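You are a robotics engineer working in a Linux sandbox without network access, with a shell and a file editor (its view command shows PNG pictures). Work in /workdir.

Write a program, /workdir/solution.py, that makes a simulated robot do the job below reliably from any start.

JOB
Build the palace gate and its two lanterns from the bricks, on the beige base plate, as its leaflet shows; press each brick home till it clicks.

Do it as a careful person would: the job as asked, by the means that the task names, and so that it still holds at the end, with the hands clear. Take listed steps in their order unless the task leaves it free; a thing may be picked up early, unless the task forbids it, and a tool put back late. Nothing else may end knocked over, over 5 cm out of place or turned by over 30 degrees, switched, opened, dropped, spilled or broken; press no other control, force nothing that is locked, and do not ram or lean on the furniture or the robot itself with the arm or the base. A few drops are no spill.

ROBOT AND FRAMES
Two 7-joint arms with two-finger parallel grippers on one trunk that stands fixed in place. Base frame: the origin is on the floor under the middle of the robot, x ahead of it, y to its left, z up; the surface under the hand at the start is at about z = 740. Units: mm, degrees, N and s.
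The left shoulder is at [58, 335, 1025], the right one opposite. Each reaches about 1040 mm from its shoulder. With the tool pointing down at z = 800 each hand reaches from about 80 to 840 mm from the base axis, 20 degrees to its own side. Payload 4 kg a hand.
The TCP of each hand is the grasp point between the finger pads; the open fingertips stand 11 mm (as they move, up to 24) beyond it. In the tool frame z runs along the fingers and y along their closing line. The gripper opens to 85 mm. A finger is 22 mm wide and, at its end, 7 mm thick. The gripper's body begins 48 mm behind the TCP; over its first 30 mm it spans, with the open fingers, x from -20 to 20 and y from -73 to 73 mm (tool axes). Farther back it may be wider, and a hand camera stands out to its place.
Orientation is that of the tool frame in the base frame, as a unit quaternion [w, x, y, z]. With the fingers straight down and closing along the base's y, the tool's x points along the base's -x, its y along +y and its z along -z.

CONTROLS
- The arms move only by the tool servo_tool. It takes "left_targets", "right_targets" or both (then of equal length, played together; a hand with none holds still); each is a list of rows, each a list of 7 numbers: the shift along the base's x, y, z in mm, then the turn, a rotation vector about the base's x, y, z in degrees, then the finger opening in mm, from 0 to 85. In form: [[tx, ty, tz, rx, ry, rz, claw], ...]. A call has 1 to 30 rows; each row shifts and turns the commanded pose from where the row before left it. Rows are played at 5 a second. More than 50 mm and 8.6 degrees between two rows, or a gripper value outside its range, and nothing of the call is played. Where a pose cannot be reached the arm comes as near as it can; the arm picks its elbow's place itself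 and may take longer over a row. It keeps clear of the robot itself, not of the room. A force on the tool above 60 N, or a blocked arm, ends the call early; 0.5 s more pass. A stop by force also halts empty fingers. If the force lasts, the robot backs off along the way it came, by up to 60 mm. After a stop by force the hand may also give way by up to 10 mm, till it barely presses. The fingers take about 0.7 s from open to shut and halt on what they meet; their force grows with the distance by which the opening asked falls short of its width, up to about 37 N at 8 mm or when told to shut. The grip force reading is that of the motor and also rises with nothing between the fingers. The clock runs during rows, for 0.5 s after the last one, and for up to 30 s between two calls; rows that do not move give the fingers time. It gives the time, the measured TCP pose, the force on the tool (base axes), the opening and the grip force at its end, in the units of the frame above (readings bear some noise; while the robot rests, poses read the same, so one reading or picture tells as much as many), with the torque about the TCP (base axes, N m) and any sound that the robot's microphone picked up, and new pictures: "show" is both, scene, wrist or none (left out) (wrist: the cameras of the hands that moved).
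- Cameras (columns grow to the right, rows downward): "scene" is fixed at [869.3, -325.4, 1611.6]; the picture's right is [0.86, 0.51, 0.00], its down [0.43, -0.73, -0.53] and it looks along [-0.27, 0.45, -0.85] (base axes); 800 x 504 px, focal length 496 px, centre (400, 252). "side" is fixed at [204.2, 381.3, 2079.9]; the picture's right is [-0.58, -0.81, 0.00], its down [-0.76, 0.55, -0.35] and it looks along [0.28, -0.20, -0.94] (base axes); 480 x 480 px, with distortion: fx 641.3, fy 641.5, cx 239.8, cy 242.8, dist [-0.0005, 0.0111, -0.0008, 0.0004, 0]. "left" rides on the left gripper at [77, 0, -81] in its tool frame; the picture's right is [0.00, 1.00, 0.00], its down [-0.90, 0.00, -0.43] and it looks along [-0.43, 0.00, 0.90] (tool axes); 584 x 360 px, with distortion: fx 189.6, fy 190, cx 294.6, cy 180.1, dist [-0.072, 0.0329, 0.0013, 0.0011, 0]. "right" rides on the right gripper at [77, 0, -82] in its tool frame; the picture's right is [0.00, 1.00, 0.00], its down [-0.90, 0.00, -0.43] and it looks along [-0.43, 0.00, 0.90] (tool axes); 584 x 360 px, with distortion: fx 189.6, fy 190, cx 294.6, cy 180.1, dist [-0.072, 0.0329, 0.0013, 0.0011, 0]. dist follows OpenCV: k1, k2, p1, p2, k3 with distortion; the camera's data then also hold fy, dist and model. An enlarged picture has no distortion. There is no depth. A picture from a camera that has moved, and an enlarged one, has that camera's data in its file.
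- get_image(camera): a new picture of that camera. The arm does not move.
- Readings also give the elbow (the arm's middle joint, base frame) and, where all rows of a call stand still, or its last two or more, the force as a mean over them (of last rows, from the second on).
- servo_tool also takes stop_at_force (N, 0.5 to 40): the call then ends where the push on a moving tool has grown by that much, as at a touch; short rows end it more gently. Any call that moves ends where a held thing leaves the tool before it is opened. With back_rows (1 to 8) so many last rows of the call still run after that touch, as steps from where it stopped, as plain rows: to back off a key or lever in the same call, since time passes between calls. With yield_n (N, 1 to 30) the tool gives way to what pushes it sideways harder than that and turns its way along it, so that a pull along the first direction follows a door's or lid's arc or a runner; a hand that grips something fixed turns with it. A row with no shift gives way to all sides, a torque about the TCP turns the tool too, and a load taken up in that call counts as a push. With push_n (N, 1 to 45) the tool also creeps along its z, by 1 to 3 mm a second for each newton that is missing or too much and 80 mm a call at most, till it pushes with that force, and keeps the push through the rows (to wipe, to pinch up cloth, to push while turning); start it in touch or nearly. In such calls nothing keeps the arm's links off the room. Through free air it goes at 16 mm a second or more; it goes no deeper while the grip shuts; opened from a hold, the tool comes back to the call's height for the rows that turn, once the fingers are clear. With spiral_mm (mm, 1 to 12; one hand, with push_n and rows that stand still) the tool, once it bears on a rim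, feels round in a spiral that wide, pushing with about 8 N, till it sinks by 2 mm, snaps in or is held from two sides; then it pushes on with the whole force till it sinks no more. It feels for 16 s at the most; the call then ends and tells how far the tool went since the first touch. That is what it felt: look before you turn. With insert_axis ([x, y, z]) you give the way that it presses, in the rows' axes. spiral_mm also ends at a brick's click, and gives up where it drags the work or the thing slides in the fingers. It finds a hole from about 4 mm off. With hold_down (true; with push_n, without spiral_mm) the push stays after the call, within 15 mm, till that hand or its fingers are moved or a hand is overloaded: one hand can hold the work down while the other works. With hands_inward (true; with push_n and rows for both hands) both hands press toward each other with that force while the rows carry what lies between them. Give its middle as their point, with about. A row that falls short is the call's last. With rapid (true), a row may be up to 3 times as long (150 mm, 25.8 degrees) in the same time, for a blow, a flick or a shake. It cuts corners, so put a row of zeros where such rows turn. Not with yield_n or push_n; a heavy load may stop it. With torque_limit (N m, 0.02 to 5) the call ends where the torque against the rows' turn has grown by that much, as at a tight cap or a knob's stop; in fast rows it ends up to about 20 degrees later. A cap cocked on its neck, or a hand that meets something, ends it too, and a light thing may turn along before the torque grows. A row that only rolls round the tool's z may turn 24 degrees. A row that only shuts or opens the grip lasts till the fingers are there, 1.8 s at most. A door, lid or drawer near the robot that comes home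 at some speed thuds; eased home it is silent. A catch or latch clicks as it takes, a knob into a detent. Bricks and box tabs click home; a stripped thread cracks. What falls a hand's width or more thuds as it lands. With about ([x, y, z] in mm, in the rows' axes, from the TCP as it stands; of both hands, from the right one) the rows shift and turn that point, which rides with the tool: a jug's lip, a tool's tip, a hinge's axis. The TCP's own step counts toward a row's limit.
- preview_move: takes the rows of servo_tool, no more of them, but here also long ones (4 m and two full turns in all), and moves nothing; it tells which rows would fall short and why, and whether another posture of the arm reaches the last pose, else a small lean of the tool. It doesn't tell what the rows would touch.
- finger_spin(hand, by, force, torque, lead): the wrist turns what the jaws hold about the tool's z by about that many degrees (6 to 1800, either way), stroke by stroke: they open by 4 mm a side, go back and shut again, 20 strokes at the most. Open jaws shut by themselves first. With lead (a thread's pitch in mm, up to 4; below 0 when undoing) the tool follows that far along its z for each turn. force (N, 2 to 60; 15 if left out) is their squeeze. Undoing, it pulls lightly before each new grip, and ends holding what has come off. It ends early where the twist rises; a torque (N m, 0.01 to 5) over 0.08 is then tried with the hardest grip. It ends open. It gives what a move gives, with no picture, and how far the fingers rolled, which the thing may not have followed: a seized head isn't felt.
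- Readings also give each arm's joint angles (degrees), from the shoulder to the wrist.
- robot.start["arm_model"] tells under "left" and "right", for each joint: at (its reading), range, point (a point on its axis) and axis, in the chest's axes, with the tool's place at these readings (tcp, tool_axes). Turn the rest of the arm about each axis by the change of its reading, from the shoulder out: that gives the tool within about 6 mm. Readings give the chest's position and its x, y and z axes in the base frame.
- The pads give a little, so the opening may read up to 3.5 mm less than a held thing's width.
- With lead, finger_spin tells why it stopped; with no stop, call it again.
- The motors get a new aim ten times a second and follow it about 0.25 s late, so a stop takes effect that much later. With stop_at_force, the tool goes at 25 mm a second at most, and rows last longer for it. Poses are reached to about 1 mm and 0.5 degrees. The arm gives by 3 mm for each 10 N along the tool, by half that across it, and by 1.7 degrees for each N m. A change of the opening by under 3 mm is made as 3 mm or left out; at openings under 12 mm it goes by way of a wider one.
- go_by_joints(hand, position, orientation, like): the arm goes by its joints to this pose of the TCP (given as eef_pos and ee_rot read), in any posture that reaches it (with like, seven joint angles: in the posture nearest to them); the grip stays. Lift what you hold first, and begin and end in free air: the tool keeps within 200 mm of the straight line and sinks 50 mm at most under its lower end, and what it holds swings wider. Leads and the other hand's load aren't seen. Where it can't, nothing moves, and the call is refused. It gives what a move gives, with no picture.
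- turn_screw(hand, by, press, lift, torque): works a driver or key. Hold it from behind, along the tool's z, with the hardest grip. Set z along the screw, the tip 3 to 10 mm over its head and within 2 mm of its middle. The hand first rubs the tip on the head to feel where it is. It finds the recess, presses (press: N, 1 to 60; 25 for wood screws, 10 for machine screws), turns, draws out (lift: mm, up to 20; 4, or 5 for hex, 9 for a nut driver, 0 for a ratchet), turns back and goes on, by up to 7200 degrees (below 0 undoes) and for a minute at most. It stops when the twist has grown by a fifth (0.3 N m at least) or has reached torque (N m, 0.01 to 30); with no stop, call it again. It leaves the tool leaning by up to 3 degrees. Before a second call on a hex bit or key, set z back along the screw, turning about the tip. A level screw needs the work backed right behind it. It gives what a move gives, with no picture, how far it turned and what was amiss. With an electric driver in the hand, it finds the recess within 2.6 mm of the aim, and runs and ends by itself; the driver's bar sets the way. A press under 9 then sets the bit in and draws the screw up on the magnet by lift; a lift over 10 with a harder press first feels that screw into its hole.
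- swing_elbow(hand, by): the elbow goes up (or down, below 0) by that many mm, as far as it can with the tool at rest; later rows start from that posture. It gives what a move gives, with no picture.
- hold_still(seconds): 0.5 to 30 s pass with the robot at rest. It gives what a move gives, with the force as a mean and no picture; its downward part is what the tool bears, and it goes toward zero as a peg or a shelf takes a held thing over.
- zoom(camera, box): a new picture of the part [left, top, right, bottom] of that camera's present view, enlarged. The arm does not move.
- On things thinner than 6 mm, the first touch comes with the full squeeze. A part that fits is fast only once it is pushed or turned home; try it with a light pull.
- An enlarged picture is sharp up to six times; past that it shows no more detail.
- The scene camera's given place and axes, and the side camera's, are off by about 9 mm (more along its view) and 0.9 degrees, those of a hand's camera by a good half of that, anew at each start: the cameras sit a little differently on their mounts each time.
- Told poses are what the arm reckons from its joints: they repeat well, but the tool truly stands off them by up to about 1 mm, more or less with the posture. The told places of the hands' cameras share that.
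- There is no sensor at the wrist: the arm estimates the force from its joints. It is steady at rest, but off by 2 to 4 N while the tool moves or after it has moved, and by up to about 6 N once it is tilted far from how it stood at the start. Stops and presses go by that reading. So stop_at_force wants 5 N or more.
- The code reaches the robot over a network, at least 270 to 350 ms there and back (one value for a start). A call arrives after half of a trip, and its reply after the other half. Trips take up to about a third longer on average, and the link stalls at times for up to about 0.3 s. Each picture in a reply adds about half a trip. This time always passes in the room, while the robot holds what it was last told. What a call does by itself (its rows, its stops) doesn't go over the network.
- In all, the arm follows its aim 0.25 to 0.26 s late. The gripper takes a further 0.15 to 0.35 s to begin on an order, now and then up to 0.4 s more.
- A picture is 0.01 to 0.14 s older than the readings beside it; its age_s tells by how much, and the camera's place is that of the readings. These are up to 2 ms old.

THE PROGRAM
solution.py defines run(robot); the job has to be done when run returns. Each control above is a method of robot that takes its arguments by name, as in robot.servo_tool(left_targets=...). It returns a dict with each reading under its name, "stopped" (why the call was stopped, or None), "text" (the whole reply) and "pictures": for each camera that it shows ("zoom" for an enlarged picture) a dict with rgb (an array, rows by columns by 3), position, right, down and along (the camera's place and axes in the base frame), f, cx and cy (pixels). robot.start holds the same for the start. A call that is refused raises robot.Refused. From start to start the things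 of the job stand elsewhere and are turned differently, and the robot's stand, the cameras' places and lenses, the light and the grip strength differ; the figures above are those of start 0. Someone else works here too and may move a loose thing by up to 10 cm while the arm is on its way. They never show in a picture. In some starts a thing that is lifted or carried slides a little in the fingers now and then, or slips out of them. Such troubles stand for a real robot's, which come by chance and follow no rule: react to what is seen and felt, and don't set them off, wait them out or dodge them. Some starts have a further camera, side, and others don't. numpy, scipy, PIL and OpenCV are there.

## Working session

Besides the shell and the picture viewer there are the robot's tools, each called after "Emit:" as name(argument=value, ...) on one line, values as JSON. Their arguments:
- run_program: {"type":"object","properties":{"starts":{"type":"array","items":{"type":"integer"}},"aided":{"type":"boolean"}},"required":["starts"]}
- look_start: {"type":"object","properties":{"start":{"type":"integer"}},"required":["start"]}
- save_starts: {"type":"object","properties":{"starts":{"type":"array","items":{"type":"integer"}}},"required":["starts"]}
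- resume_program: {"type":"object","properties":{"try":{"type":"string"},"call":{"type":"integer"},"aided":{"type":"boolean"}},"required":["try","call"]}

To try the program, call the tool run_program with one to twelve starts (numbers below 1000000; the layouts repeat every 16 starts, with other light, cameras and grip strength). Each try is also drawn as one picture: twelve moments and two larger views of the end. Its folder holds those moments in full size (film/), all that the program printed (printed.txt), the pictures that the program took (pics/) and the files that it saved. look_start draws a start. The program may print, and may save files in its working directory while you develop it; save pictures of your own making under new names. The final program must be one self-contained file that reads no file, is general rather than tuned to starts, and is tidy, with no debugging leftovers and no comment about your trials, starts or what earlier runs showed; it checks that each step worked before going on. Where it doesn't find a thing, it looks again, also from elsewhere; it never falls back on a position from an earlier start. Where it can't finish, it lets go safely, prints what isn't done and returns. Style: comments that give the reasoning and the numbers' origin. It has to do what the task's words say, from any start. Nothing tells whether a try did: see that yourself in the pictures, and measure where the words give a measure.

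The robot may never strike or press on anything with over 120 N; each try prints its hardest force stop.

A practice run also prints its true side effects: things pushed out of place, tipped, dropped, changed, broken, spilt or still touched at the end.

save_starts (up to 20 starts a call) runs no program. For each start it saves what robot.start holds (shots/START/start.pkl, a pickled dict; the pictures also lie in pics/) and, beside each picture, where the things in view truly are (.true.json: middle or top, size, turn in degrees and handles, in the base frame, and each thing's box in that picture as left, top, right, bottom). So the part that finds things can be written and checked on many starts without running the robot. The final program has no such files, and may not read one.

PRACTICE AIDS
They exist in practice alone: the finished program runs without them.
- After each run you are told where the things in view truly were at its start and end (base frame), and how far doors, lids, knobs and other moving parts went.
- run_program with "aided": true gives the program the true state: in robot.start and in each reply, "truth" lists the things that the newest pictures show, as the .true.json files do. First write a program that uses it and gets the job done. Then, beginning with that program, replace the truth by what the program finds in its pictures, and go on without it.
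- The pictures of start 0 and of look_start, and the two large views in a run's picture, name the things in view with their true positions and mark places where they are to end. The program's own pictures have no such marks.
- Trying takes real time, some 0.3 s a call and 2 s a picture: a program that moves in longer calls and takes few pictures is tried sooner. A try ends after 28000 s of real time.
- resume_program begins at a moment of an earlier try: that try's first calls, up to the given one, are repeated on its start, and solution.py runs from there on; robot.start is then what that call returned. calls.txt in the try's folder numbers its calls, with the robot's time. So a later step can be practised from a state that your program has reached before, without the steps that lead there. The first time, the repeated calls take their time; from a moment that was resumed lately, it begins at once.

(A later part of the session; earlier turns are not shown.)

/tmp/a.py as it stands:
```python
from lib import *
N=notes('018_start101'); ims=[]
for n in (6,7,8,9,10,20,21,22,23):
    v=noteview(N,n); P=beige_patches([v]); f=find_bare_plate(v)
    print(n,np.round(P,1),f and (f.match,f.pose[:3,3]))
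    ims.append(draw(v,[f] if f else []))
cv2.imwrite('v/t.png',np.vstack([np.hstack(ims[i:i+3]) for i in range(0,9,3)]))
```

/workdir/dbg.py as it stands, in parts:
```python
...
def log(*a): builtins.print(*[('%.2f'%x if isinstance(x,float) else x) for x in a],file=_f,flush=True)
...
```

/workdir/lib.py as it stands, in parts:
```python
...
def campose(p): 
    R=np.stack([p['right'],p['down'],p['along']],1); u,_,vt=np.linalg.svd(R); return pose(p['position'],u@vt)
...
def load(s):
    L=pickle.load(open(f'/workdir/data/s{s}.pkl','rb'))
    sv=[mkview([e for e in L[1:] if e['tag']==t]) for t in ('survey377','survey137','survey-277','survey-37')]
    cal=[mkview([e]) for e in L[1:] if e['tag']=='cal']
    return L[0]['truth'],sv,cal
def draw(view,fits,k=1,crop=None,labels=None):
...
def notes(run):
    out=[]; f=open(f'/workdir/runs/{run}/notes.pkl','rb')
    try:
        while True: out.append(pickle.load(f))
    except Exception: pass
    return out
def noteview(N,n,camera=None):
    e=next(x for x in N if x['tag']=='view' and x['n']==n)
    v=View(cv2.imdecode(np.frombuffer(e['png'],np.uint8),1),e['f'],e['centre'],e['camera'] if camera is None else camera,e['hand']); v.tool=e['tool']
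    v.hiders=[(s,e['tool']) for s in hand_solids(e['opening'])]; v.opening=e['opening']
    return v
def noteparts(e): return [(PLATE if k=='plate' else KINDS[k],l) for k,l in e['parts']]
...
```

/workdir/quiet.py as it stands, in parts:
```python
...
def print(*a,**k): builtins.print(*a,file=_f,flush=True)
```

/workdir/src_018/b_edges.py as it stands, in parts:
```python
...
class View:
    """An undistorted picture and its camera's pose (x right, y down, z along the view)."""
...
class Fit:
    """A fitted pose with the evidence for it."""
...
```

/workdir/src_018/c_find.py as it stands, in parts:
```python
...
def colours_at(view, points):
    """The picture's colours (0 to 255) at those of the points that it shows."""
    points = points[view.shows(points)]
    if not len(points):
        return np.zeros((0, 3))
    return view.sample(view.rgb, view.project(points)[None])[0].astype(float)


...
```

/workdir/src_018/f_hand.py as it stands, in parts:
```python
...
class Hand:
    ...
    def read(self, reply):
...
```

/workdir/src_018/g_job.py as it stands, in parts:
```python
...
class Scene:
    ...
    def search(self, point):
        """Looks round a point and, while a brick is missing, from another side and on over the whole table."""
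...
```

View /workdir/v/t.png

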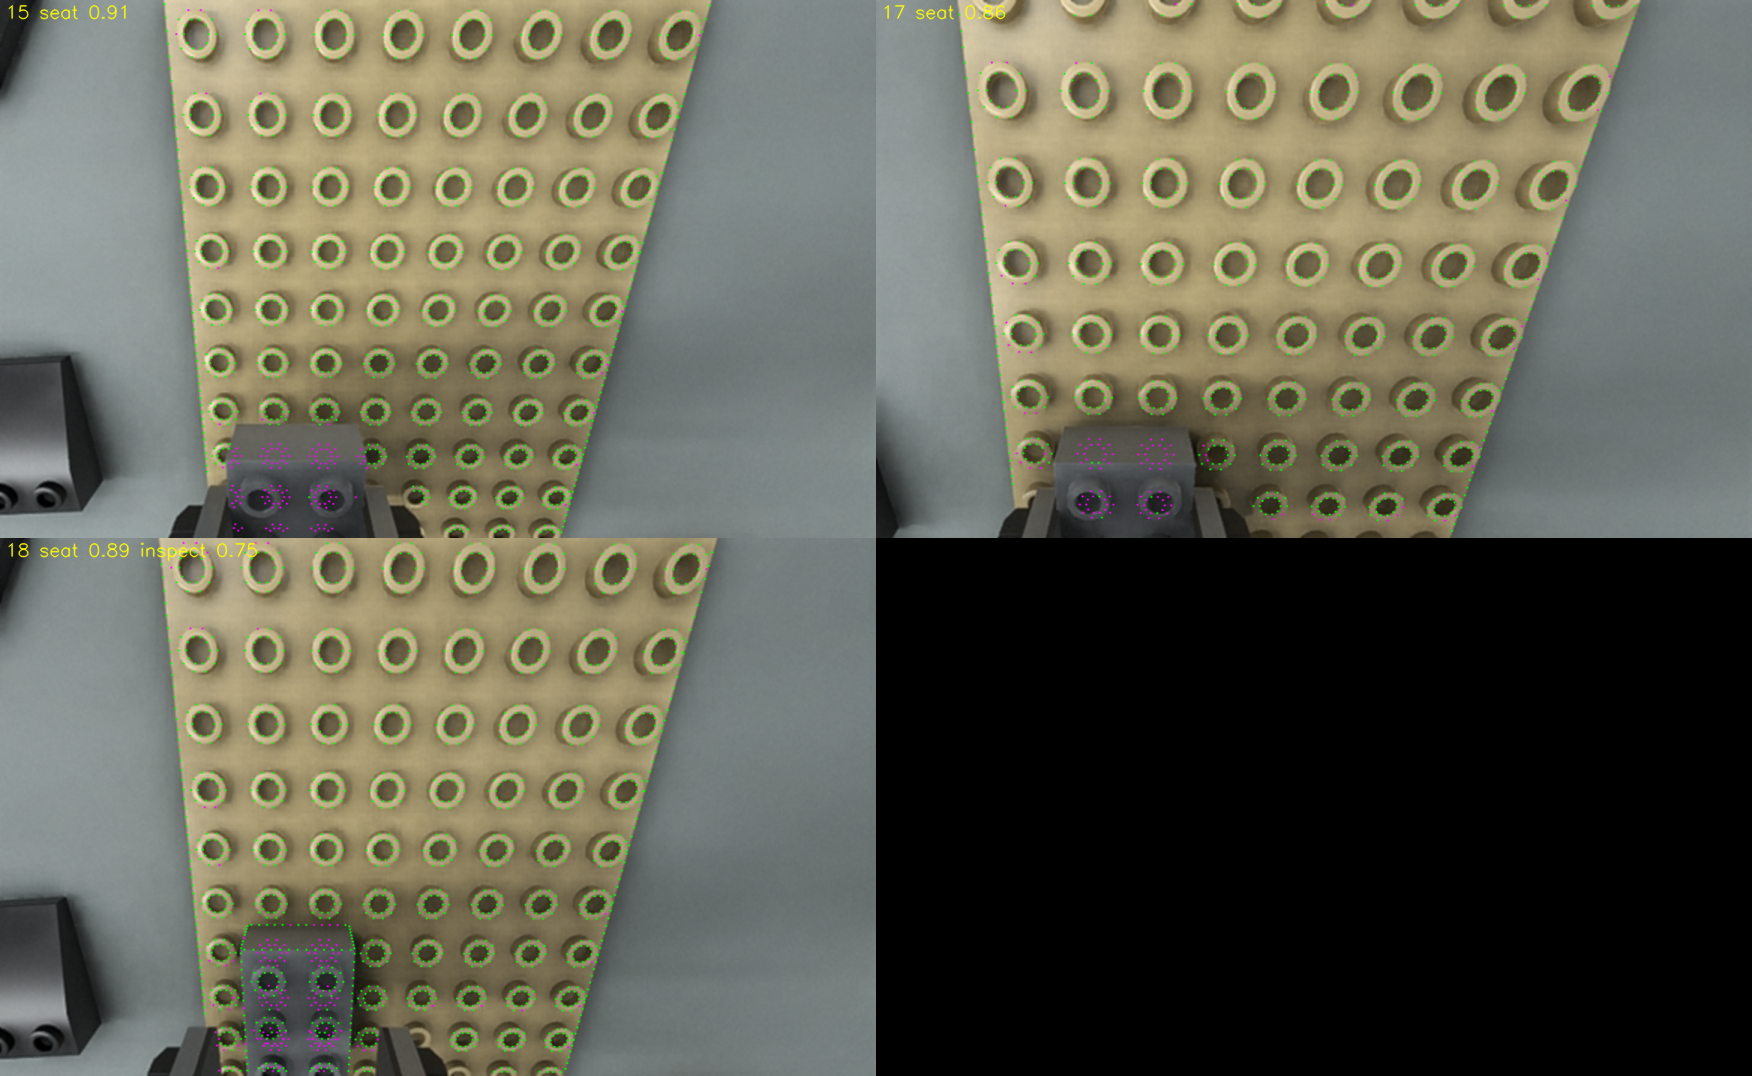

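```bash
cd /workdir && cat > py <<'EOF'
#!/bin/bash
cd /workdir; PYTHONPATH=/workdir:$PYTHONPATH exec python3 "$@"
EOF
chmod +x py; ./py /tmp/a.py
```

```text
6 [] None
7 [[643.3 104.6  70.7]] (0.897385412049476, array([641.37, 105.  , 735.99]))
8 [[669.4 107.4 123.7]] None
9 [] None
10 [] None
20 [[751.8 144.8 175. ]] None
21 [[813.2 166.6 105.1]
 [679.9  76.2  68.2]] (0.8295517411380585, array([647.81, 101.3 , 749.73]))
22 [[834.5 123.   63.4]
 [656.  165.   90. ]] None
23 [[812.1 114.1 129.8]
 [663.  174.3 129.8]] None
```

View /workdir/v/t.png

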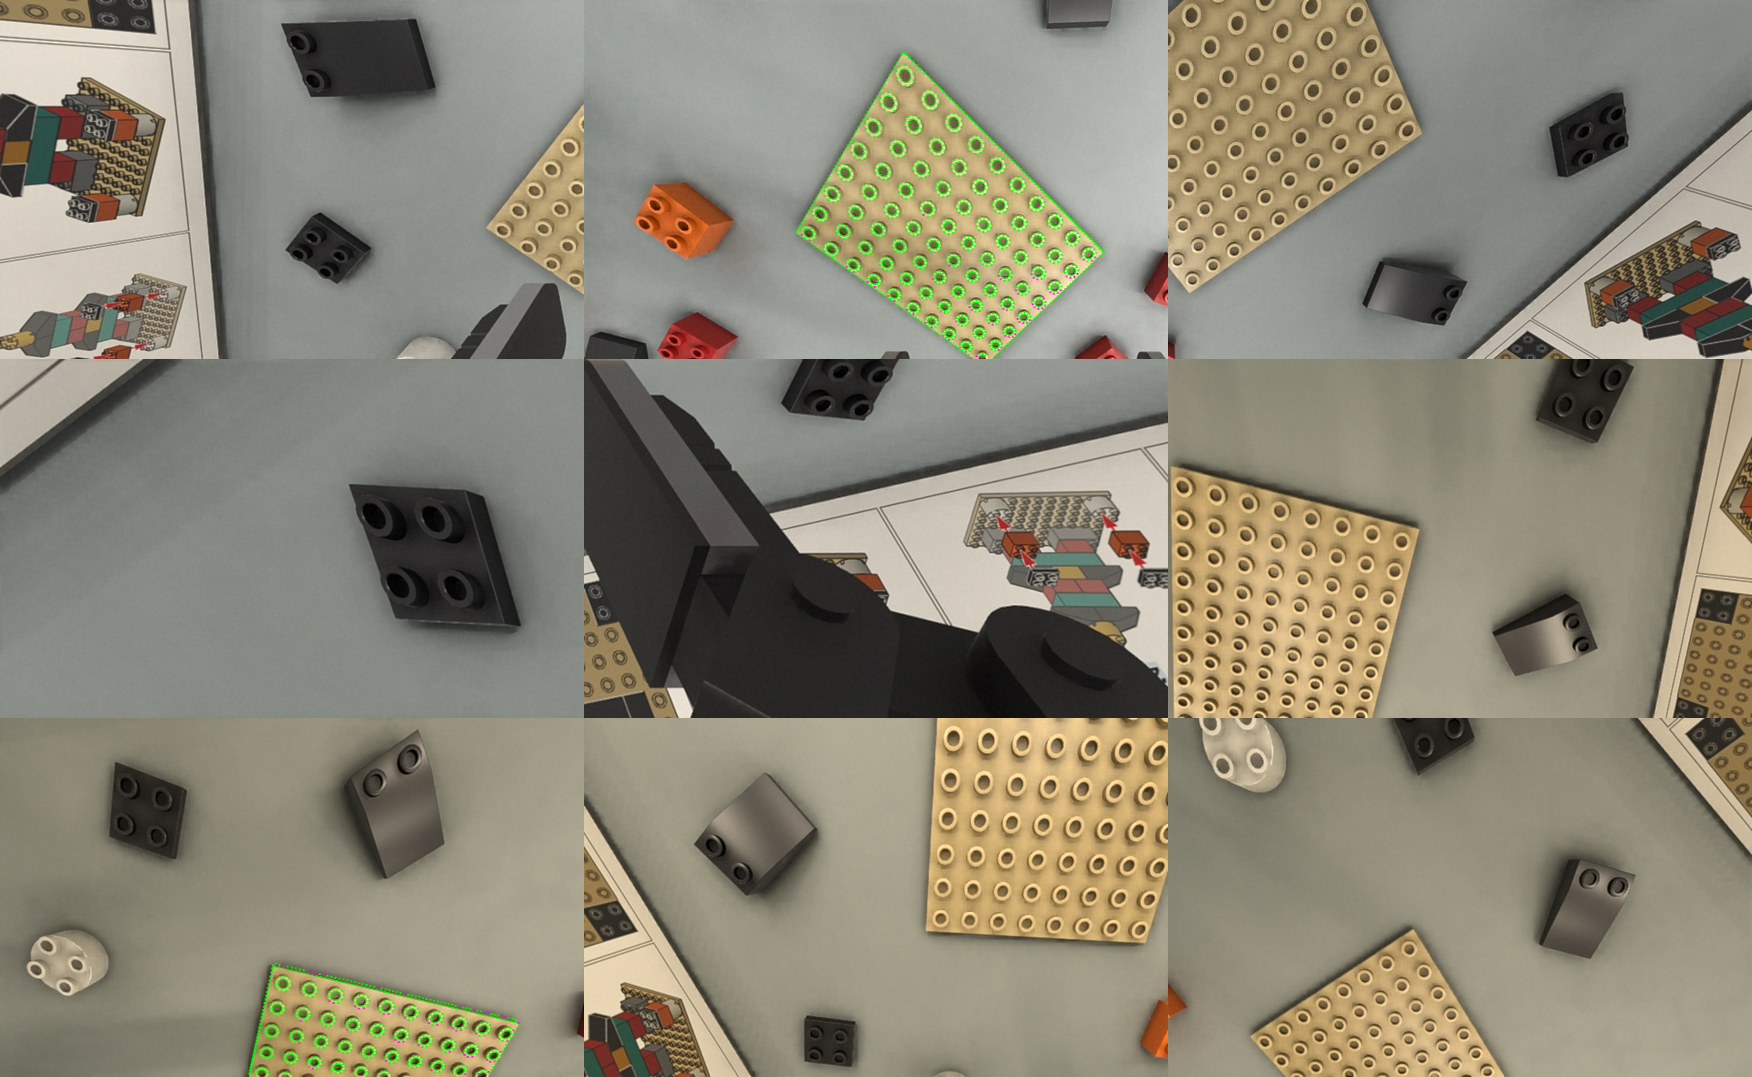

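```bash
cd /workdir && cat > /tmp/a.py <<'EOF'
from lib import *
import os,json
from PIL import Image
# table colour against the leaflet's paper in scene pictures, and per hand camera
for s in sorted(os.listdir('shots'),key=int):
    st=pickle.load(open(f'shots/{s}/start.pkl','rb')); o=[]
    for c in ('left','right','scene'):
        p=st['pictures'][c]; v=View(p['rgb'],p['f'],(p['cx'],p['cy']),campose(p),c)
        pts=np.mgrid[380:720:8,-300:450:8,740:741].reshape(3,-1).T.astype(float)
        col=colours_at(v,pts); m=np.median(col,0); o.append('%s %3d %.2f %.2f'%(c[0],m[1],m[0]/m[1],m[2]/m[1]))
    print(s,' | '.join(o))
for r in sorted(glob.glob('runs/018_*')):
    f=open(r+'/notes.pkl','rb'); N=[pickle.load(f) for _ in range(6)]; o=[]
    for e in N:
        if e['n'] in (0,4):
            m=np.median(cv2.imdecode(np.frombuffer(e['png'],np.uint8),1).reshape(-1,3),0); o.append('%s %3d %.2f %.2f'%(e['hand'][0],m[1],m[0]/m[1],m[2]/m[1]))
    print(r[9:],' | '.join(o))
EOF
./py /tmp/a.py
```

```text
0 l 136 0.96 1.01 | r 151 0.95 0.97 | s 144 0.94 0.99
1 l 144 0.95 1.00 | r 148 0.96 0.97 | s 143 0.97 0.97
2 l 151 0.97 0.96 | r 149 0.95 0.97 | s 153 0.92 0.97
3 l 139 0.92 0.99 | r 162 0.96 0.98 | s 132 0.90 1.02
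4 l 151 0.97 0.96 | r 133 0.98 0.96 | s 136 0.96 0.93
5 l 153 0.95 0.99 | r 146 0.95 0.99 | s 125 0.92 1.01
6 l 156 0.94 0.99 | r 142 0.98 0.96 | s 130 0.92 0.97
7 l 139 0.95 0.98 | r 146 0.95 0.99 | s 109 0.89 1.02
8 l 171 0.95 0.95 | r 151 0.93 0.97 | s 118 0.98 0.95
9 l 145 0.94 0.97 | r 144 0.95 0.97 | s 140 0.95 0.96
10 l 142 0.94 0.95 | r 139 0.99 0.91 | s 143 0.97 0.95
11 l 146 0.97 0.99 | r 145 0.93 0.99 | s 132 0.93 1.01
12 l 115 0.94 0.99 | r 134 0.99 0.94 | s 123 0.96 0.95
13 l 135 0.95 0.96 | r 135 0.94 0.96 | s 147 0.95 0.95
14 l 145 0.94 0.99 | r 154 0.95 0.99 | s 143 0.97 0.98
15 l 151 0.98 0.98 | r 133 0.95 0.96 | s 148 0.93 0.97
16 l 126 0.94 1.00 | r 170 0.95 0.97 | s 140 0.94 0.97
17 l 140 0.94 0.99 | r 152 0.94 0.99 | s 144 0.92 1.01
25 l 163 0.96 0.96 | r 160 0.94 0.96 | s 134 0.93 0.98
41 l 176 0.94 0.97 | r 155 0.99 0.93 | s 155 0.96 0.95
1001 l 137 0.95 0.97 | r 133 0.96 0.96 | s 139 0.96 0.97
5012 l 155 0.97 0.98 | r 138 0.91 0.99 | s 136 0.93 0.96
start101 l 148 1.05 0.85 | r 175 0.98 0.97
start104 l 146 0.97 0.97 | r 147 0.95 0.99
start105 l 133 0.95 0.95 | r 162 0.95 0.98
start106 l 143 0.94 0.99 | r 146 0.94 1.00
start107 l 158 0.91 1.01 | r 171 0.94 0.99
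start108 l 136 0.95 0.96 | r 159 0.96 0.97
start109 l 142 0.91 0.97 | r 175 0.96 0.98
start110 l 151 0.95 0.97 | r 157 0.92 1.03
start111 l 147 0.90 1.01 | r 165 0.95 1.01
start96 l 123 0.92 1.00 | r 158 0.91 1.01
start98 l 119 0.95 0.97 | r 174 0.98 0.97
start99 l 160 0.93 0.99 | r 173 0.94 1.01
```

```bash
cd /workdir && cat fake.py; awk '/PLAN 1/{c++} c==1' runs/018_start99/log.txt | cut -c1-200 | head -32; grep survey runs/018_start99/log.txt
```

```text
from lib import *
import lib,sys
class Refused(Exception): pass
class Robot:
    Refused=Refused
    def __init__(s):
        s.start=pickle.load(open('shots/0/start.pkl','rb')); s.t=0; s.calls=0; s.high=0
        s.arm={h:Arm(h,(60,330*k,1025)) for h,k in (('left',1),('right',-1))}
        s.tool={h:toolpose(s.start,h) for h in s.arm}; s.sw={h:s.arm[h].swivel(s.tool[h],np.array(s.start[h+'_elbow'])) for h in s.arm}; s.op={h:85. for h in s.arm}; s.width=31.7
    def reply(s):
        r={'stopped':None,'time':s.t}; s.calls+=1
        for h,T in s.tool.items():
            x,y,z,w=Rotation.from_matrix(T[:3,:3]).as_quat(); q=s.arm[h].joints(T,s.sw[h])
            r.update({h+'_eef_pos':T[:3,3].copy(),h+'_ee_rot':[w,x,y,z],h+'_force':[0,0,0],h+'_opening':s.op[h] or s.width,h+'_elbow':s.arm[h].places(q)[0][0],h+'_ft_torque':0,h+'_grip_force':0})
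        return r
    def servo_tool(s,**k):
        for h in s.arm:
            for r in k.get(h+'_targets',[]):
                s.tool[h]=pose(s.tool[h][:3,3]+r[:3],turn(r[3:6])@s.tool[h][:3,:3]); s.op[h]=r[6]; s.t+=.2
        s.t+=.9; return s.reply()
    def go_by_joints(s,hand,position,orientation,like):
        a=s.arm[hand]; q0=a.joints(s.tool[hand],s.sw[hand]); e,_,T=a.places(np.array(like))
        s.tool[hand]=pose(position,Rotation.from_quat([*orientation[1:],orientation[0]]).as_matrix()); s.sw[hand]=a.swivel(s.tool[hand],e[0])
        s.t+=1.3+abs(q0-like).max()/25; return s.reply()
W=pickle.load(open('data/world.pkl','rb'))
def mkjob(s):
    w=W[s]; r=Robot(); j=Job(r); c=j.scene
    c.fixtures=[(LEAFLET,w['leaflet']),(WALL,w['wall'] if w['wall'] is not None else flat(600,560,740,0))]
    c.bricks=[Brick(k,flat(*p[:2,3],TABLE,yaw_of(p))) for k,p,q in w['bricks']]; c.plate=w['plate']
    c.ground=cv2.convexHull(np.float32([b.middle for b in c.bricks]+list(carry(c.plate,PLATE.body.corners)))[:,:2].copy())
    for h,y in zip(c.hands,(377,-37)): c.travel(h,pose((590,y,1000),turn(Z,90*h.arm.side)@DOWN))
    j.planner.orient_plate(); j.origin=c.plate[:3,3]
    c.sight=lambda h,b:True; c.measure_plate=lambda h,l,cv:(None,c.plate); c.inspect=lambda h:0
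    j.feel_for_studs=lambda h,home,r:h.move(shifted(home,Z*3))
    for h in c.hands:
        h.measure_held=lambda:True; h.push_down=lambda l,h=h:setattr(h,"clicks",h.clicks+1)
    return r,j
def tumble(j,rng):
    c=j.scene; b=next(b for b in c.bricks if b.kind==MODEL[c.built][0]); sh=b.shape
    for _ in range(300):
        onplate=rng.random()<.3
        p=carry(c.plate,rng.uniform(-1,1,3)*(70,54,0)) if onplate else b.middle+(c.plate[:3,3]-b.middle)*rng.random()+rng.normal(0,50,3)
        rest=sh.rests[rng.integers(len(sh.rests))] if sh.form!='round' else sh.rests[rng.choice([0,1,3,-1])]
        if abs(rest[0])>.99 and sh.half[0]>30: continue
        P=sh.lying(turn(Z,rng.uniform(0,360))@righting(rest),p,TABLE+10.55*onplate)
        pts=brick_balls(sh,P)[:,:3]
        if p[0]>350 and all(s.distance(carry(inv(q),pts+Z*.3)).min()>0 for s,q in [(s.bounds,q) for s,q in c.known(b)]+c.fixtures) and (onplate or PLATE.body.distance(carry(inv(c.plate),pts*(1,1,0)+Z*743)).min()>0): break
    b.pose=P; return '<%s %s%s %s>'%(b.kind.replace(' ',''),np.round(rest,1).tolist(),' P' if onplate else '',(carry(inv(c.plate),b.middle) if onplate else b.middle)[:2].round().tolist())
if __name__=='__main__':
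  prob=float(sys.argv[1])
  for s in map(int,sys.argv[2:]) if sys.argv[2:] else range(16):
    t=time.time(); r,j=mkjob(s%16); c=j.scene; out=[]; rng=np.random.default_rng(s); seen=-1; worst=0
    try:
        while c.built<20:
            if seen<c.built and rng.random()<prob: out.append(tumble(j,rng))
            seen=c.built; t1=time.time()
            p=j.planner.plan(); r.width=p.grip.width; worst=max(worst,time.time()-t1)
            lean=angle_between((p.brick.pose@p.grip.tool)[:3,2],-Z)
            out.append((p.hand.name[0].upper() if p.final else '['+p.hand.name[0])+('%.0f'%lean if lean>1 else '')+('w' if p.grip.width>40 else 'z' if p.grip.width<28 else '')+('' if p.final else ('' if p.brick.kind==MODEL[c.built][0] else p.brick.kind)+']'))
            j.take(p); (j.seat if p.final else j.put_down)(p)
            if len(out)>85: break
        j.clear_hands()
    except Setback as e: out.append('SETBACK '+str(e))
    print(s,'cpu %.0f/%.0f sim %.0f'%(time.time()-t,worst,r.t),' '.join(out),flush=True)
PLAN 1 grey 2x3 [781.26 397.12 749.6 ] left [725. 384.] up [0. 0. 1.] release [0. 0. 1.] down [ 0.22  0.05 -0.98] w 48 cost 41
travel left [[774.0, 391.0, 809.0]]
    l 142.30 [774.  391.5 808.9] F [1.  1.  0.6] T [-0.2, 0.18, 0.04] op 42.30 0.10 sw 3 
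    l 143.80 [774.  391.5 809. ] F [1.03 1.08 0.49] T [-0.2, 0.18, 0.04] op 64.40 0.00 sw 2 
    view 19
sight grey 2x3 ('0.68', array([ 1. , -0.4,  0. ]), array([0.  , 0.  , 0.39]))
    l 146.60 [779.2 396.  770.6] F [0.  1.  1.1] T [-0.22, -0.02, 0.03] op 64.40 0.00 sw 2 
    l 148.50 [779.5 396.1 771.4] F [0.13 1.02 1.36] T [-0.2, 0.0, 0.04] op 48.60 44.20 sw 2 
    l 150.10 [775.6 390.5 809. ] F [ 0.   0.2 -0.5] T [-0.04, 0.02, 0.04] op 48.60 43.80 sw 2 
    view 20
held 0.20 [ 3.2   0.23 31.57] d [0.59 0.23 0.18] [ 0.01  1.27 -0.12]
    l 151.70 [775.7 390.6 808.7] F [ 0.07  0.31 -0.46] T [-0.05, 0.03, 0.03] op 48.60 43.50 sw 2 
SETBACK 1 the grey 2x3 is not seen in the fingers
    l 152.90 [775.9 390.5 839.4] F [-0.1  1.4 -0.8] T [-0.23, -0.03, 0.04] op 48.60 43.40 sw 1 
travel left [[776.0, 390.0, 960.0], [720.0, 367.0, 960.0]]
    l 154.70 [780.7 391.7 923.3] F [-0.4  2.4  0.8] T [-0.38, -0.02, 0.04] op 27.30 2.20 sw 3 {'stopped': 'stopped (left hand): the held thing left the tool; the commanded pose is now the measured one
SETBACK 1 the grey 2x3 slipped out
    l 155.80 [780.  390.9 951. ] F [0.8 0.5 0.3] T [-0.14, 0.15, 0.19] op 0.00 35.20 sw 3 
travel left [[780.0, 391.0, 960.0], [663.0, 373.0, 960.0], [716.0, 411.0, 960.0]]
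    l 157.10 [779.8 391.2 959.9] F [-0.1  0.7  0.9] T [-0.16, 0.03, 0.02] op 0.00 35.40 sw 6 
    l 163.70 [663.3 373.6 960.1] F [ 0.3 -0.1  1. ] T [-0.08, 0.01, 0.0] op 0.00 35.90 sw 4 
    l 170.60 [716.7 411.  960.3] F [-0.8  2.4 -0.9] T [-0.38, 0.0, 0.01] op 0.00 35.00 sw 6 
    l 172.60 [716.7 411.  959.8] F [-0.78  2.34 -0.86] T [-0.38, -0.01, 0.0] op 84.70 0.10 sw 6 
    view 21
ROUND plate 0.00 0.00 [526.98  78.35] found [] missing ['grey 2x3']
FALLEN grey 2x3 (array([808.35, 421.73, 763.71]), array([ 1., -0., -0.]), 0.5496208264399498, 41.72075272594951)
travel left [[745.0, 409.0, 864.0]]
    l 199.80 [745.1 408.8 863.5] F [ 0.9 -0.7 -0.7] T [0.04, 0.21, -0.01] op 84.70 0.00 sw 2 
    view 22
NEAR grey 2x3 [(array([808.36, 421.69, 763.87]), array([1., 0., 0.]), 0.5062745494442834, 21.40961327386683, True), (array([810.34, 429.74, 764.1 ]), array([ 0.94,  0.15, -0.32]), 0.6251177350908442, 
SETBACK 1 there is no way to bring a grey 2x3 to its place
    l 211.90 [745.2 408.5 893.3] F [ 1.4  1.9 -0.3] T [-0.25, 0.17, 0.05] op 84.70 0.10 sw 3 
survey [526.45  78.24] 102.79 [(array([761., 144.]), -8.0), (array([599., 498.]), -1.0)] 20 []
```

```bash
cd /workdir && for s in 105 107 110; do grep -B3 -m1 -E "not seen in the|cannot be seated" runs/018_start$s/log.txt | cut -c1-170; done; cat > /tmp/a.py <<'EOF'
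from lib import *
ims=[]
for run in ('018_start99','018_start105','018_start107'):
    N=notes(run); e=min((e for e in N if e['tag']=='held'),key=lambda e:e['match'])
    v=noteview(N,e['n']); f=Fit(v,noteparts(e),e['pose']); print(run,e['n'],f.match,f.share,len(f.points))
    ims+= [draw(v,[]),draw(v,[f])]
cv2.imwrite('v/t.png',cv2.resize(np.vstack([np.hstack(ims[i:i+2]) for i in range(0,6,2)]),None,fx=1.3,fy=1.3))
EOF
./py /tmp/a.py
```

```text
    view 100
held 0.18 [-14.59  -2.65  40.02] d [-6.71 -2.65  6.73] [-0.05 -4.51  0.12]
    l 647.70 [840.8 409.1 808. ] F [-0.43  1.13 -0.25] T [-0.1, -0.08, -0.2] op 34.00 42.30 sw 5 
SETBACK 12 the black slope is not seen in the fingers
    view 20
held 0.27 [ 0.23 -0.81 31.64] d [-0.43 -0.81 -0.13] [-0.04 -1.52  0.92]
    l 153.40 [744.3 479.8 809.4] F [-0.09 -1.32 -2.26] T [-0.06, -0.15, -0.1] op 33.20 21.00 sw 3 
SETBACK 1 the grey 2x3 is not seen in the fingers
    r 914.50 [ 439.  -229.5  803.8] F [-1.   2.6 -1.1] T [-0.34, -0.16, -0.11] op 31.50 39.40 sw 1 
    view 148
held 0.80 [ 0.24  2.46 25.3 ] d [-0.18  2.46  0.34] [ 0.11  0.07 -0.08]
SETBACK 19 the black cap cannot be seated as it sits in the fingers
018_start99 20 0.19666891642711667 1.0 208
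018_start105 100 0.18274213499938638 0.9111111111111111 123
018_start107 20 0.2714639424740995 1.0 209
```

View /workdir/v/t.png

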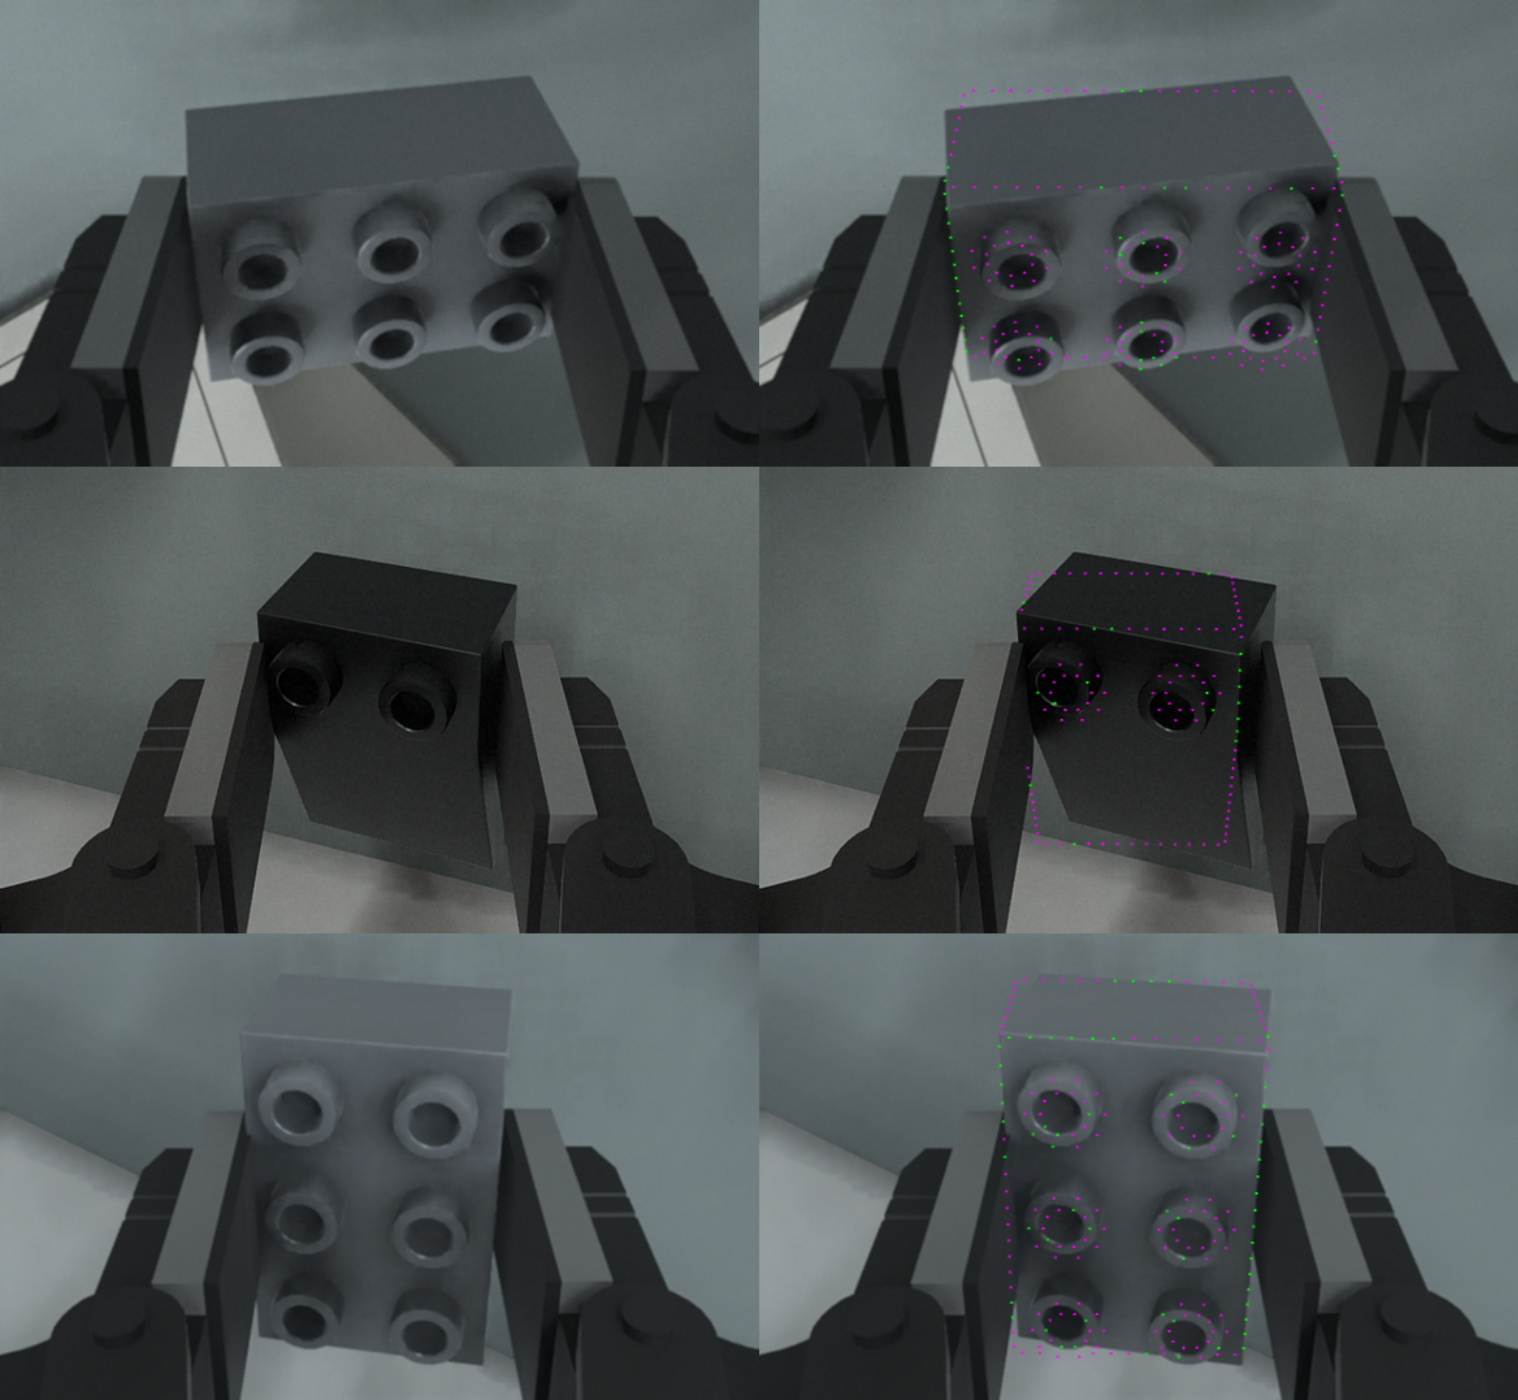

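```bash
cd /workdir && cat > /tmp/a.py <<'EOF'
import glob,re
for d in sorted(glob.glob('runs/018_*')+glob.glob('runs/015_*')):
    L=open(d+'/log.txt').read().splitlines()
    for i,l in enumerate(L):
        if l.startswith('PLAN') and 'final' not in l:
            j=next((k for k in range(i+1,len(L)) if L[k].startswith(('PLAN','SETBACK'))),len(L))
            ops=[re.search(r'op (\S+) (\S+)',x).groups() for x in L[i:j+12] if ' op ' in x]
            ops=[o[0] for o in ops if float(o[1])>10]
            print(d[5:],re.sub(r'\s+',' ',re.sub(r'up \[.*?\] release \[.*?\]','',l))[5:120],'|',' '.join(ops[:8]),'|',[x.split()[1] for x in L[i:j] if x.startswith('held')],L[j][:50] if j<len(L) and L[j].startswith('SET') else '')
EOF
./py /tmp/a.py; grep -A14 "SETBACK 12 the black slope is not seen" runs/018_start105/log.txt | cut -c1-200
```

```text
015_start1 12 black slope [ 789.94 -213.1 749.6 ] right [ 767. -204.] lean 8 0 w 48 cost 41 | 47.60 47.60 47.60 47.60 47.60 31.60 31.60 | ['0.51', '0.47'] 
015_start1 15 white round [783.02 268.16 749.6 ] left [641. 111.] lean 8 0 w 32 cost 35 | 31.60 31.60 31.60 31.60 31.60 | ['0.62', '0.68'] 
015_start1 17 orange 2x2 [584.1 443.14 749.6 ] left [641. 111.] lean -16 0 w 32 cost 43 | 31.60 31.60 31.60 31.60 31.60 | ['0.68', '0.74'] 
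015_start3 1 grey 2x3 [782.4 397. 749.6] left [725. 384.] lean 0 10 w 48 cost 41 | 48.80 48.80 48.80 48.80 48.80 31.70 31.70 | ['0.69', '0.67'] 
018_start105 12 black slope [859.1 418.46 749.6 ] left [725. 405.] down [ 0.34 -0.01 -0.94] w 32 cost 44 | 34.00 34.00 34.00 34.00 34.00 33.50 0.00 0.00 | ['0.18'] SETBACK 12 the black slope is not seen in the fing
018_start107 1 grey 2x3 [752.62 483.95 749.6 ] left [578. 69.] down [ 0.16 0.08 -0.98] w 32 cost 41 | 33.20 33.20 33.20 33.20 33.20 33.20 33.20 33.20 | ['0.27'] SETBACK 1 the grey 2x3 is not seen in the fingers
018_start107 9 red 2x2 [358.2 328.98 749.6 ] left [452. 132.] down [ 0. 0. -1.] w 32 cost 26 | 31.50 31.50 31.50 31.50 31.50 31.50 | ['0.72', '0.81'] 
018_start107 10 teal 2x4 [474.17 404.82 749.6 ] left [578. 90.] down [ 0. 0. -1.] w 32 cost 26 | 31.50 31.50 31.50 31.50 31.50 | ['0.76', '0.83'] 
018_start107 12 black slope [708.4 282.1 749.6] left [578. 69.] down [ 0. 0. -1.] w 32 cost 25 | 31.50 31.50 31.50 31.50 31.50 | ['0.77', '0.80'] 
018_start108 1 grey 2x3 [807.21 389.42 749.6 ] left [725. 384.] down [ 0.14 -0.01 -0.99] w 48 cost 32 | 47.60 47.60 47.60 47.60 47.60 31.70 31.70 | ['0.76', '0.72'] 
018_start111 12 black slope [764.92 118.55 749.6 ] left [704. 90.] down [ 0.12 -0.07 -0.99] w 48 cost 27 | 47.50 47.50 47.50 47.50 47.50 31.60 31.60 | ['0.73', '0.74'] 
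018_start96 11 black slope [769.46 38.68 749.6 ] left [683. -78.] down [ 0.27 -0.02 -0.96] w 48 cost 32 | 47.60 47.60 47.60 47.60 47.60 | ['0.82', '0.83'] 
018_start96 12 black slope [678.74 499.82 749.6 ] left [662. 426.] down [-0.02 0.27 -0.96] w 48 cost 37 | 47.60 47.60 47.60 47.60 47.60 31.60 31.60 | ['0.78', '0.82'] 
018_start98 17 orange 2x2 [573.35 454.77 749.6 ] left [578. 363.] down [ 0.11 0.25 -0.96] w 32 cost 33 | 31.60 31.60 31.60 31.60 31.60 31.60 31.60 31.60 | ['0.76', '0.79'] 
018_start99 1 grey 2x3 [781.26 397.12 749.6 ] left [725. 384.] down [ 0.22 0.05 -0.98] w 48 cost 41 | 48.60 48.60 48.60 48.60 0.00 0.00 0.00 0.00 | ['0.20'] SETBACK 1 the grey 2x3 is not seen in the fingers
SETBACK 12 the black slope is not seen in the fingers
    l 649.00 [840.6 409.  838.6] F [-0.3  0.4 -0.7] T [0.0, -0.07, -0.18] op 34.00 42.30 sw 5 
travel left [[841.0, 409.0, 960.0], [719.0, 386.0, 960.0]]
    l 651.00 [840.8 409.3 960.3] F [-0.8  1.  -0.1] T [-0.02, -0.35, -0.29] op 34.00 42.50 sw 9 
REFUSED it found no way there; nothing moved
    l 656.00 [781.1 396.3 954.8] F [ 0.4  1.3 -0.6] T [-0.1, -0.12, -0.33] op 33.50 42.10 sw 8 
    l 659.10 [750.1 391.6 957.4] F [-0.3 -0.6 -0.5] T [0.18, -0.27, -0.18] op 4.40 2.10 sw 5 {'stopped': 'stopped (left hand): the held thing left the tool; the commanded pose is now the measured one'
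SETBACK 12 the black slope slipped out
travel left [[750.0, 392.0, 960.0], [720.0, 371.0, 960.0]]
    l 660.30 [749.8 391.6 959.4] F [-0.1  0.2  0.2] T [0.07, -0.11, -0.2] op 0.00 31.80 sw 8 
    l 663.00 [720.7 370.4 960.6] F [ 0.7  1.3 -0.1] T [0.0, 0.01, -0.1] op 0.00 31.70 sw 4 
    l 665.10 [720.1 370.7 959.9] F [0.42 1.12 0.35] T [0.16, -0.01, -0.25] op 85.20 0.00 sw 4 
    view 101
ROUND gone black cap [727.43 284.22 743.2 ] 0.29
ROUND gone orange 2x2 [700.72 214.5  749.6 ] 0.29
```

```bash
cd /workdir && grep END runs/018_*/log.txt | cut -c10-; grep -h INSPECT runs/018_*/log.txt | awk '{for(i=1;i<=NF;i++) if($i=="gap"){ if ($(i+1)>0.5||$(i+1)<-0.5||$(i-1)<0.5) print}}' | head -40; awk '/PLAN 19/{c++} c>=1' runs/018_start98/log.txt | grep -v "view" | cut -c1-170 | tail -36 | head -30;  awk '/PLAN 19/{c++} c>=1' runs/018_start108/log.txt | grep -E "^(   P|LAND|PUSH|AFT|INSP|ONT)" | cut -c1-170
```

```text
start104/log.txt:END 20 clicks [(19, 0), (1, 0)] plate moved [1.59 1.67 0.  ]
start105/log.txt:END 20 clicks [(15, 1), (6, 0)] plate moved [-0.91  5.16  0.  ]
start106/log.txt:END 20 clicks [(10, 0), (10, 0)] plate moved [1.93 9.03 0.  ]
start107/log.txt:END 20 clicks [(5, 0), (15, 0)] plate moved [-5.41 -0.1   0.  ]
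start108/log.txt:END 20 clicks [(14, 0), (6, 0)] plate moved [3.16 0.99 0.  ]
start109/log.txt:END 20 clicks [(16, 0), (4, 0)] plate moved [-0.53  0.83  0.  ]
start110/log.txt:END 20 clicks [(17, 0), (3, 0)] plate moved [-0.46 -2.55  0.  ]
start111/log.txt:END 20 clicks [(11, 0), (9, 0)] plate moved [1.01 2.32 0.  ]
start96/log.txt:END 20 clicks [(14, 0), (6, 0)] plate moved [ 2.32 -0.64  0.  ]
start98/log.txt:END 20 clicks [(13, 0), (7, 0)] plate moved [1.25 0.12 0.  ]
start99/log.txt:END 1 clicks [(1, 0), (0, 0)] plate moved [ 1.67 -0.86  0.  ]
INSPECT 10 teal 2x4 0.40 gap -0.01 [-1.46 -0.46  0.  ] True
INSPECT 11 black slope 0.57 gap -0.59 [-1.12 -0.31 -0.  ] True
INSPECT 4 teal 2x6 0.73 gap 2.74 [ 0.05 -0.11 -0.  ] True
INSPECT 6 black slope 0.57 gap 0.69 [-1.04 -0.52  0.  ] True
INSPECT 10 teal 2x4 0.59 gap 3.31 [-0.04 -0.79 -0.  ] True
INSPECT 1 grey 2x3 0.62 gap 0.53 [ 0.34 -0.35 -0.  ] True
INSPECT 4 teal 2x6 0.64 gap 2.55 [-0.3  -0.03  0.  ] True
INSPECT 7 black slope 0.76 gap 0.71 [ 0.31  0.29 -0.  ] True
INSPECT 10 teal 2x4 0.84 gap 3.05 [-0.07  0.12  0.  ] True
INSPECT 4 teal 2x6 0.80 gap 2.56 [ 0.19 -0.1  -0.  ] True
INSPECT 19 black cap 0.54 gap 0.76 [-2.93  2.1  -0.03] True
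INSPECT 8 red 2x2 0.77 gap 0.54 [-0.22 -0.17 -0.  ] True
INSPECT 3 red 2x2 0.72 gap 0.54 [ 0.17 -0.96  0.  ] True
INSPECT 12 black slope 0.63 gap -0.85 [ 0.29  0.91 -0.  ] True
INSPECT 16 orange 2x2 0.62 gap 0.54 [0.48 0.47 0.  ] True
INSPECT 1 grey 2x3 0.77 gap 0.54 [-0.05 -0.52 -0.  ] True
INSPECT 4 teal 2x6 0.61 gap 2.76 [ 0.7  -0.13 -0.  ] True
INSPECT 10 teal 2x4 0.84 gap 2.95 [ 0.06  0.09 -0.  ] True
INSPECT 11 black slope 0.85 gap 0.61 [-0.03 -0.12 -0.  ] True
INSPECT 12 black slope 0.77 gap -0.64 [ 0.   -0.84  0.  ] True
INSPECT 11 black slope 0.35 gap 0.78 [-3.99 -0.38  0.03] True
INSPECT 12 black slope 0.49 gap 0.17 [ 0.39 -0.87 -0.  ] True
INSPECT 16 orange 2x2 0.72 gap 0.51 [-0.39 -0.42 -0.  ] True
INSPECT 19 black cap 0.55 gap 1.28 [-0.69  2.78 -0.01] True
INSPECT 19 black cap 0.59 gap 1.01 [-0.57  2.74 -0.  ] True
   P 24 2.5 [-2.26 -1.81 26.89] 0
    l 960.00 [663.8  74.9 810.4] F [-2.53 -1.16 33.75] T [0.11, -0.38, 0.09] op 31.60 35.20 sw 2 {'heard': 'click'}
   P 30 3.1 [-2.53 -1.16 33.75] 1
    l 961.40 [663.6  74.9 810.5] F [ 1.42 -2.1   5.96] T [0.08, -0.05, 0.08] op 31.60 34.80 sw 2 
PUSHED 19 black cap clicks 1 grip 34.80
    l 962.90 [663.2  75.6 808.1] F [ 0.85 -1.03  3.71] T [0.04, 0.17, 0.01] op 41.50 0.10 sw 2 
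    l 964.10 [663.4  75.3 838.7] F [ 1.2 -0.4  0.1] T [-0.05, 0.11, -0.05] op 41.50 0.00 sw 2 
seat 0.77 0.77 [0.13 0.01 0.11] [-0.19 -0.24 -0.03]
INSPECT 19 black cap 0.55 gap 1.28 [-0.69  2.78 -0.01] True
    l 967.30 [663.5  75.5 838.2] F [ 1.09 -0.51  0.1 ] T [-0.05, 0.09, -0.05] op 0.00 26.70 sw 2 
    l 968.40 [662.2  72.1 829.5] F [ 0.2 -1.6  4. ] T [0.18, 0.06, 0.18] op 0.00 26.80 sw 2 
    l 971.60 [662.   72.6 819.7] F [-0.2  0.1  2.3] T [-0.02, -0.05, 0.1] op 0.00 26.50 sw 2 {'stopped': "stopped in row 11 (left hand): the force on the tool changed by 
    l 973.20 [662.1  72.6 819.2] F [-1.27  0.84 13.11] T [0.17, 0.08, 0.11] op 0.00 26.90 sw 2 
   P 12 0.5 [-1.27  0.84 13.11] 0
    l 974.80 [662.   72.7 818.8] F [-1.62 -0.56 19.56] T [0.24, -0.06, 0.13] op 0.00 26.40 sw 2 
   P 18 0.9 [-1.62 -0.56 19.56] 0
    l 976.40 [662.   72.6 818.5] F [-0.72 -0.22 26.96] T [0.24, 0.09, 0.09] op 0.00 26.70 sw 2 
   P 24 1.2 [-0.72 -0.22 26.96] 0
    l 978.00 [662.1  72.6 818.4] F [-2.7   0.3  31.96] T [0.12, 0.02, 0.12] op 0.00 26.20 sw 2 
   P 30 1.3 [-2.7   0.3  31.96] 0
    l 979.70 [662.2  72.4 818.3] F [-3.03  0.43 38.9 ] T [0.12, -0.12, 0.13] op 0.00 26.70 sw 2 
   P 36 1.4 [-3.03  0.43 38.9 ] 0
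    l 981.30 [662.3  72.  818.2] F [-0.56  1.23 44.73] T [0.01, 0.14, 0.07] op 0.00 26.50 sw 2 
   P 42 1.5 [-0.56  1.23 44.73] 0
    l 982.70 [662.7  71.8 819.4] F [-1.2   0.83  6.81] T [-0.05, 0.05, 0.05] op 0.00 26.80 sw 2 
ONTOP 19 0 0
    l 983.90 [662.  73. 834.] F [ 0.8 -0.4  0.5] T [-0.04, 0.12, -0.07] op 0.00 26.40 sw 3 
    l 984.90 [663.7  76.  838.6] F [ 0.8 -1.7  2. ] T [0.17, 0.06, -0.02] op 0.00 26.60 sw 3 
    l 986.50 [663.5  75.7 838.7] F [ 0.73 -1.15  2.39] T [0.11, 0.07, -0.02] op 41.10 0.10 sw 3 
seat 0.77 0.78 [0.14 0.06 0.4 ] [-0.2  -0.21 -0.16]
LANDED 19 2.40 moved [-1.48  0.89 -2.6 ] miss [-0.21  0.26 -2.71] [ 0.03 -0.21  0.33]
   P 12 2.5 [ 3.34 -1.1  11.22] 0
   P 21 2.7 [ 4.24 -1.34 22.2 ] 0
PUSHED 19 black cap clicks 0 grip 23.90
AFTER [-0.59  0.6   0.04]
INSPECT 19 black cap 0.54 gap 0.38 [-0.6  -1.65  0.  ] True
   P 12 0.4 [-1.37  0.37 10.59] 0
   P 18 0.5 [-1.44 -0.01 16.78] 0
   P 24 0.8 [-0.88  0.21 23.17] 0
   P 30 0.9 [-1.28  0.49 27.88] 0
   P 36 0.9 [-2.3   1.   34.29] 0
   P 42 0.3 [-1.34  1.49 39.86] 0
ONTOP 19 0 1
INSPECT 19 black cap 0.54 gap 0.76 [-2.93  2.1  -0.03] True
```

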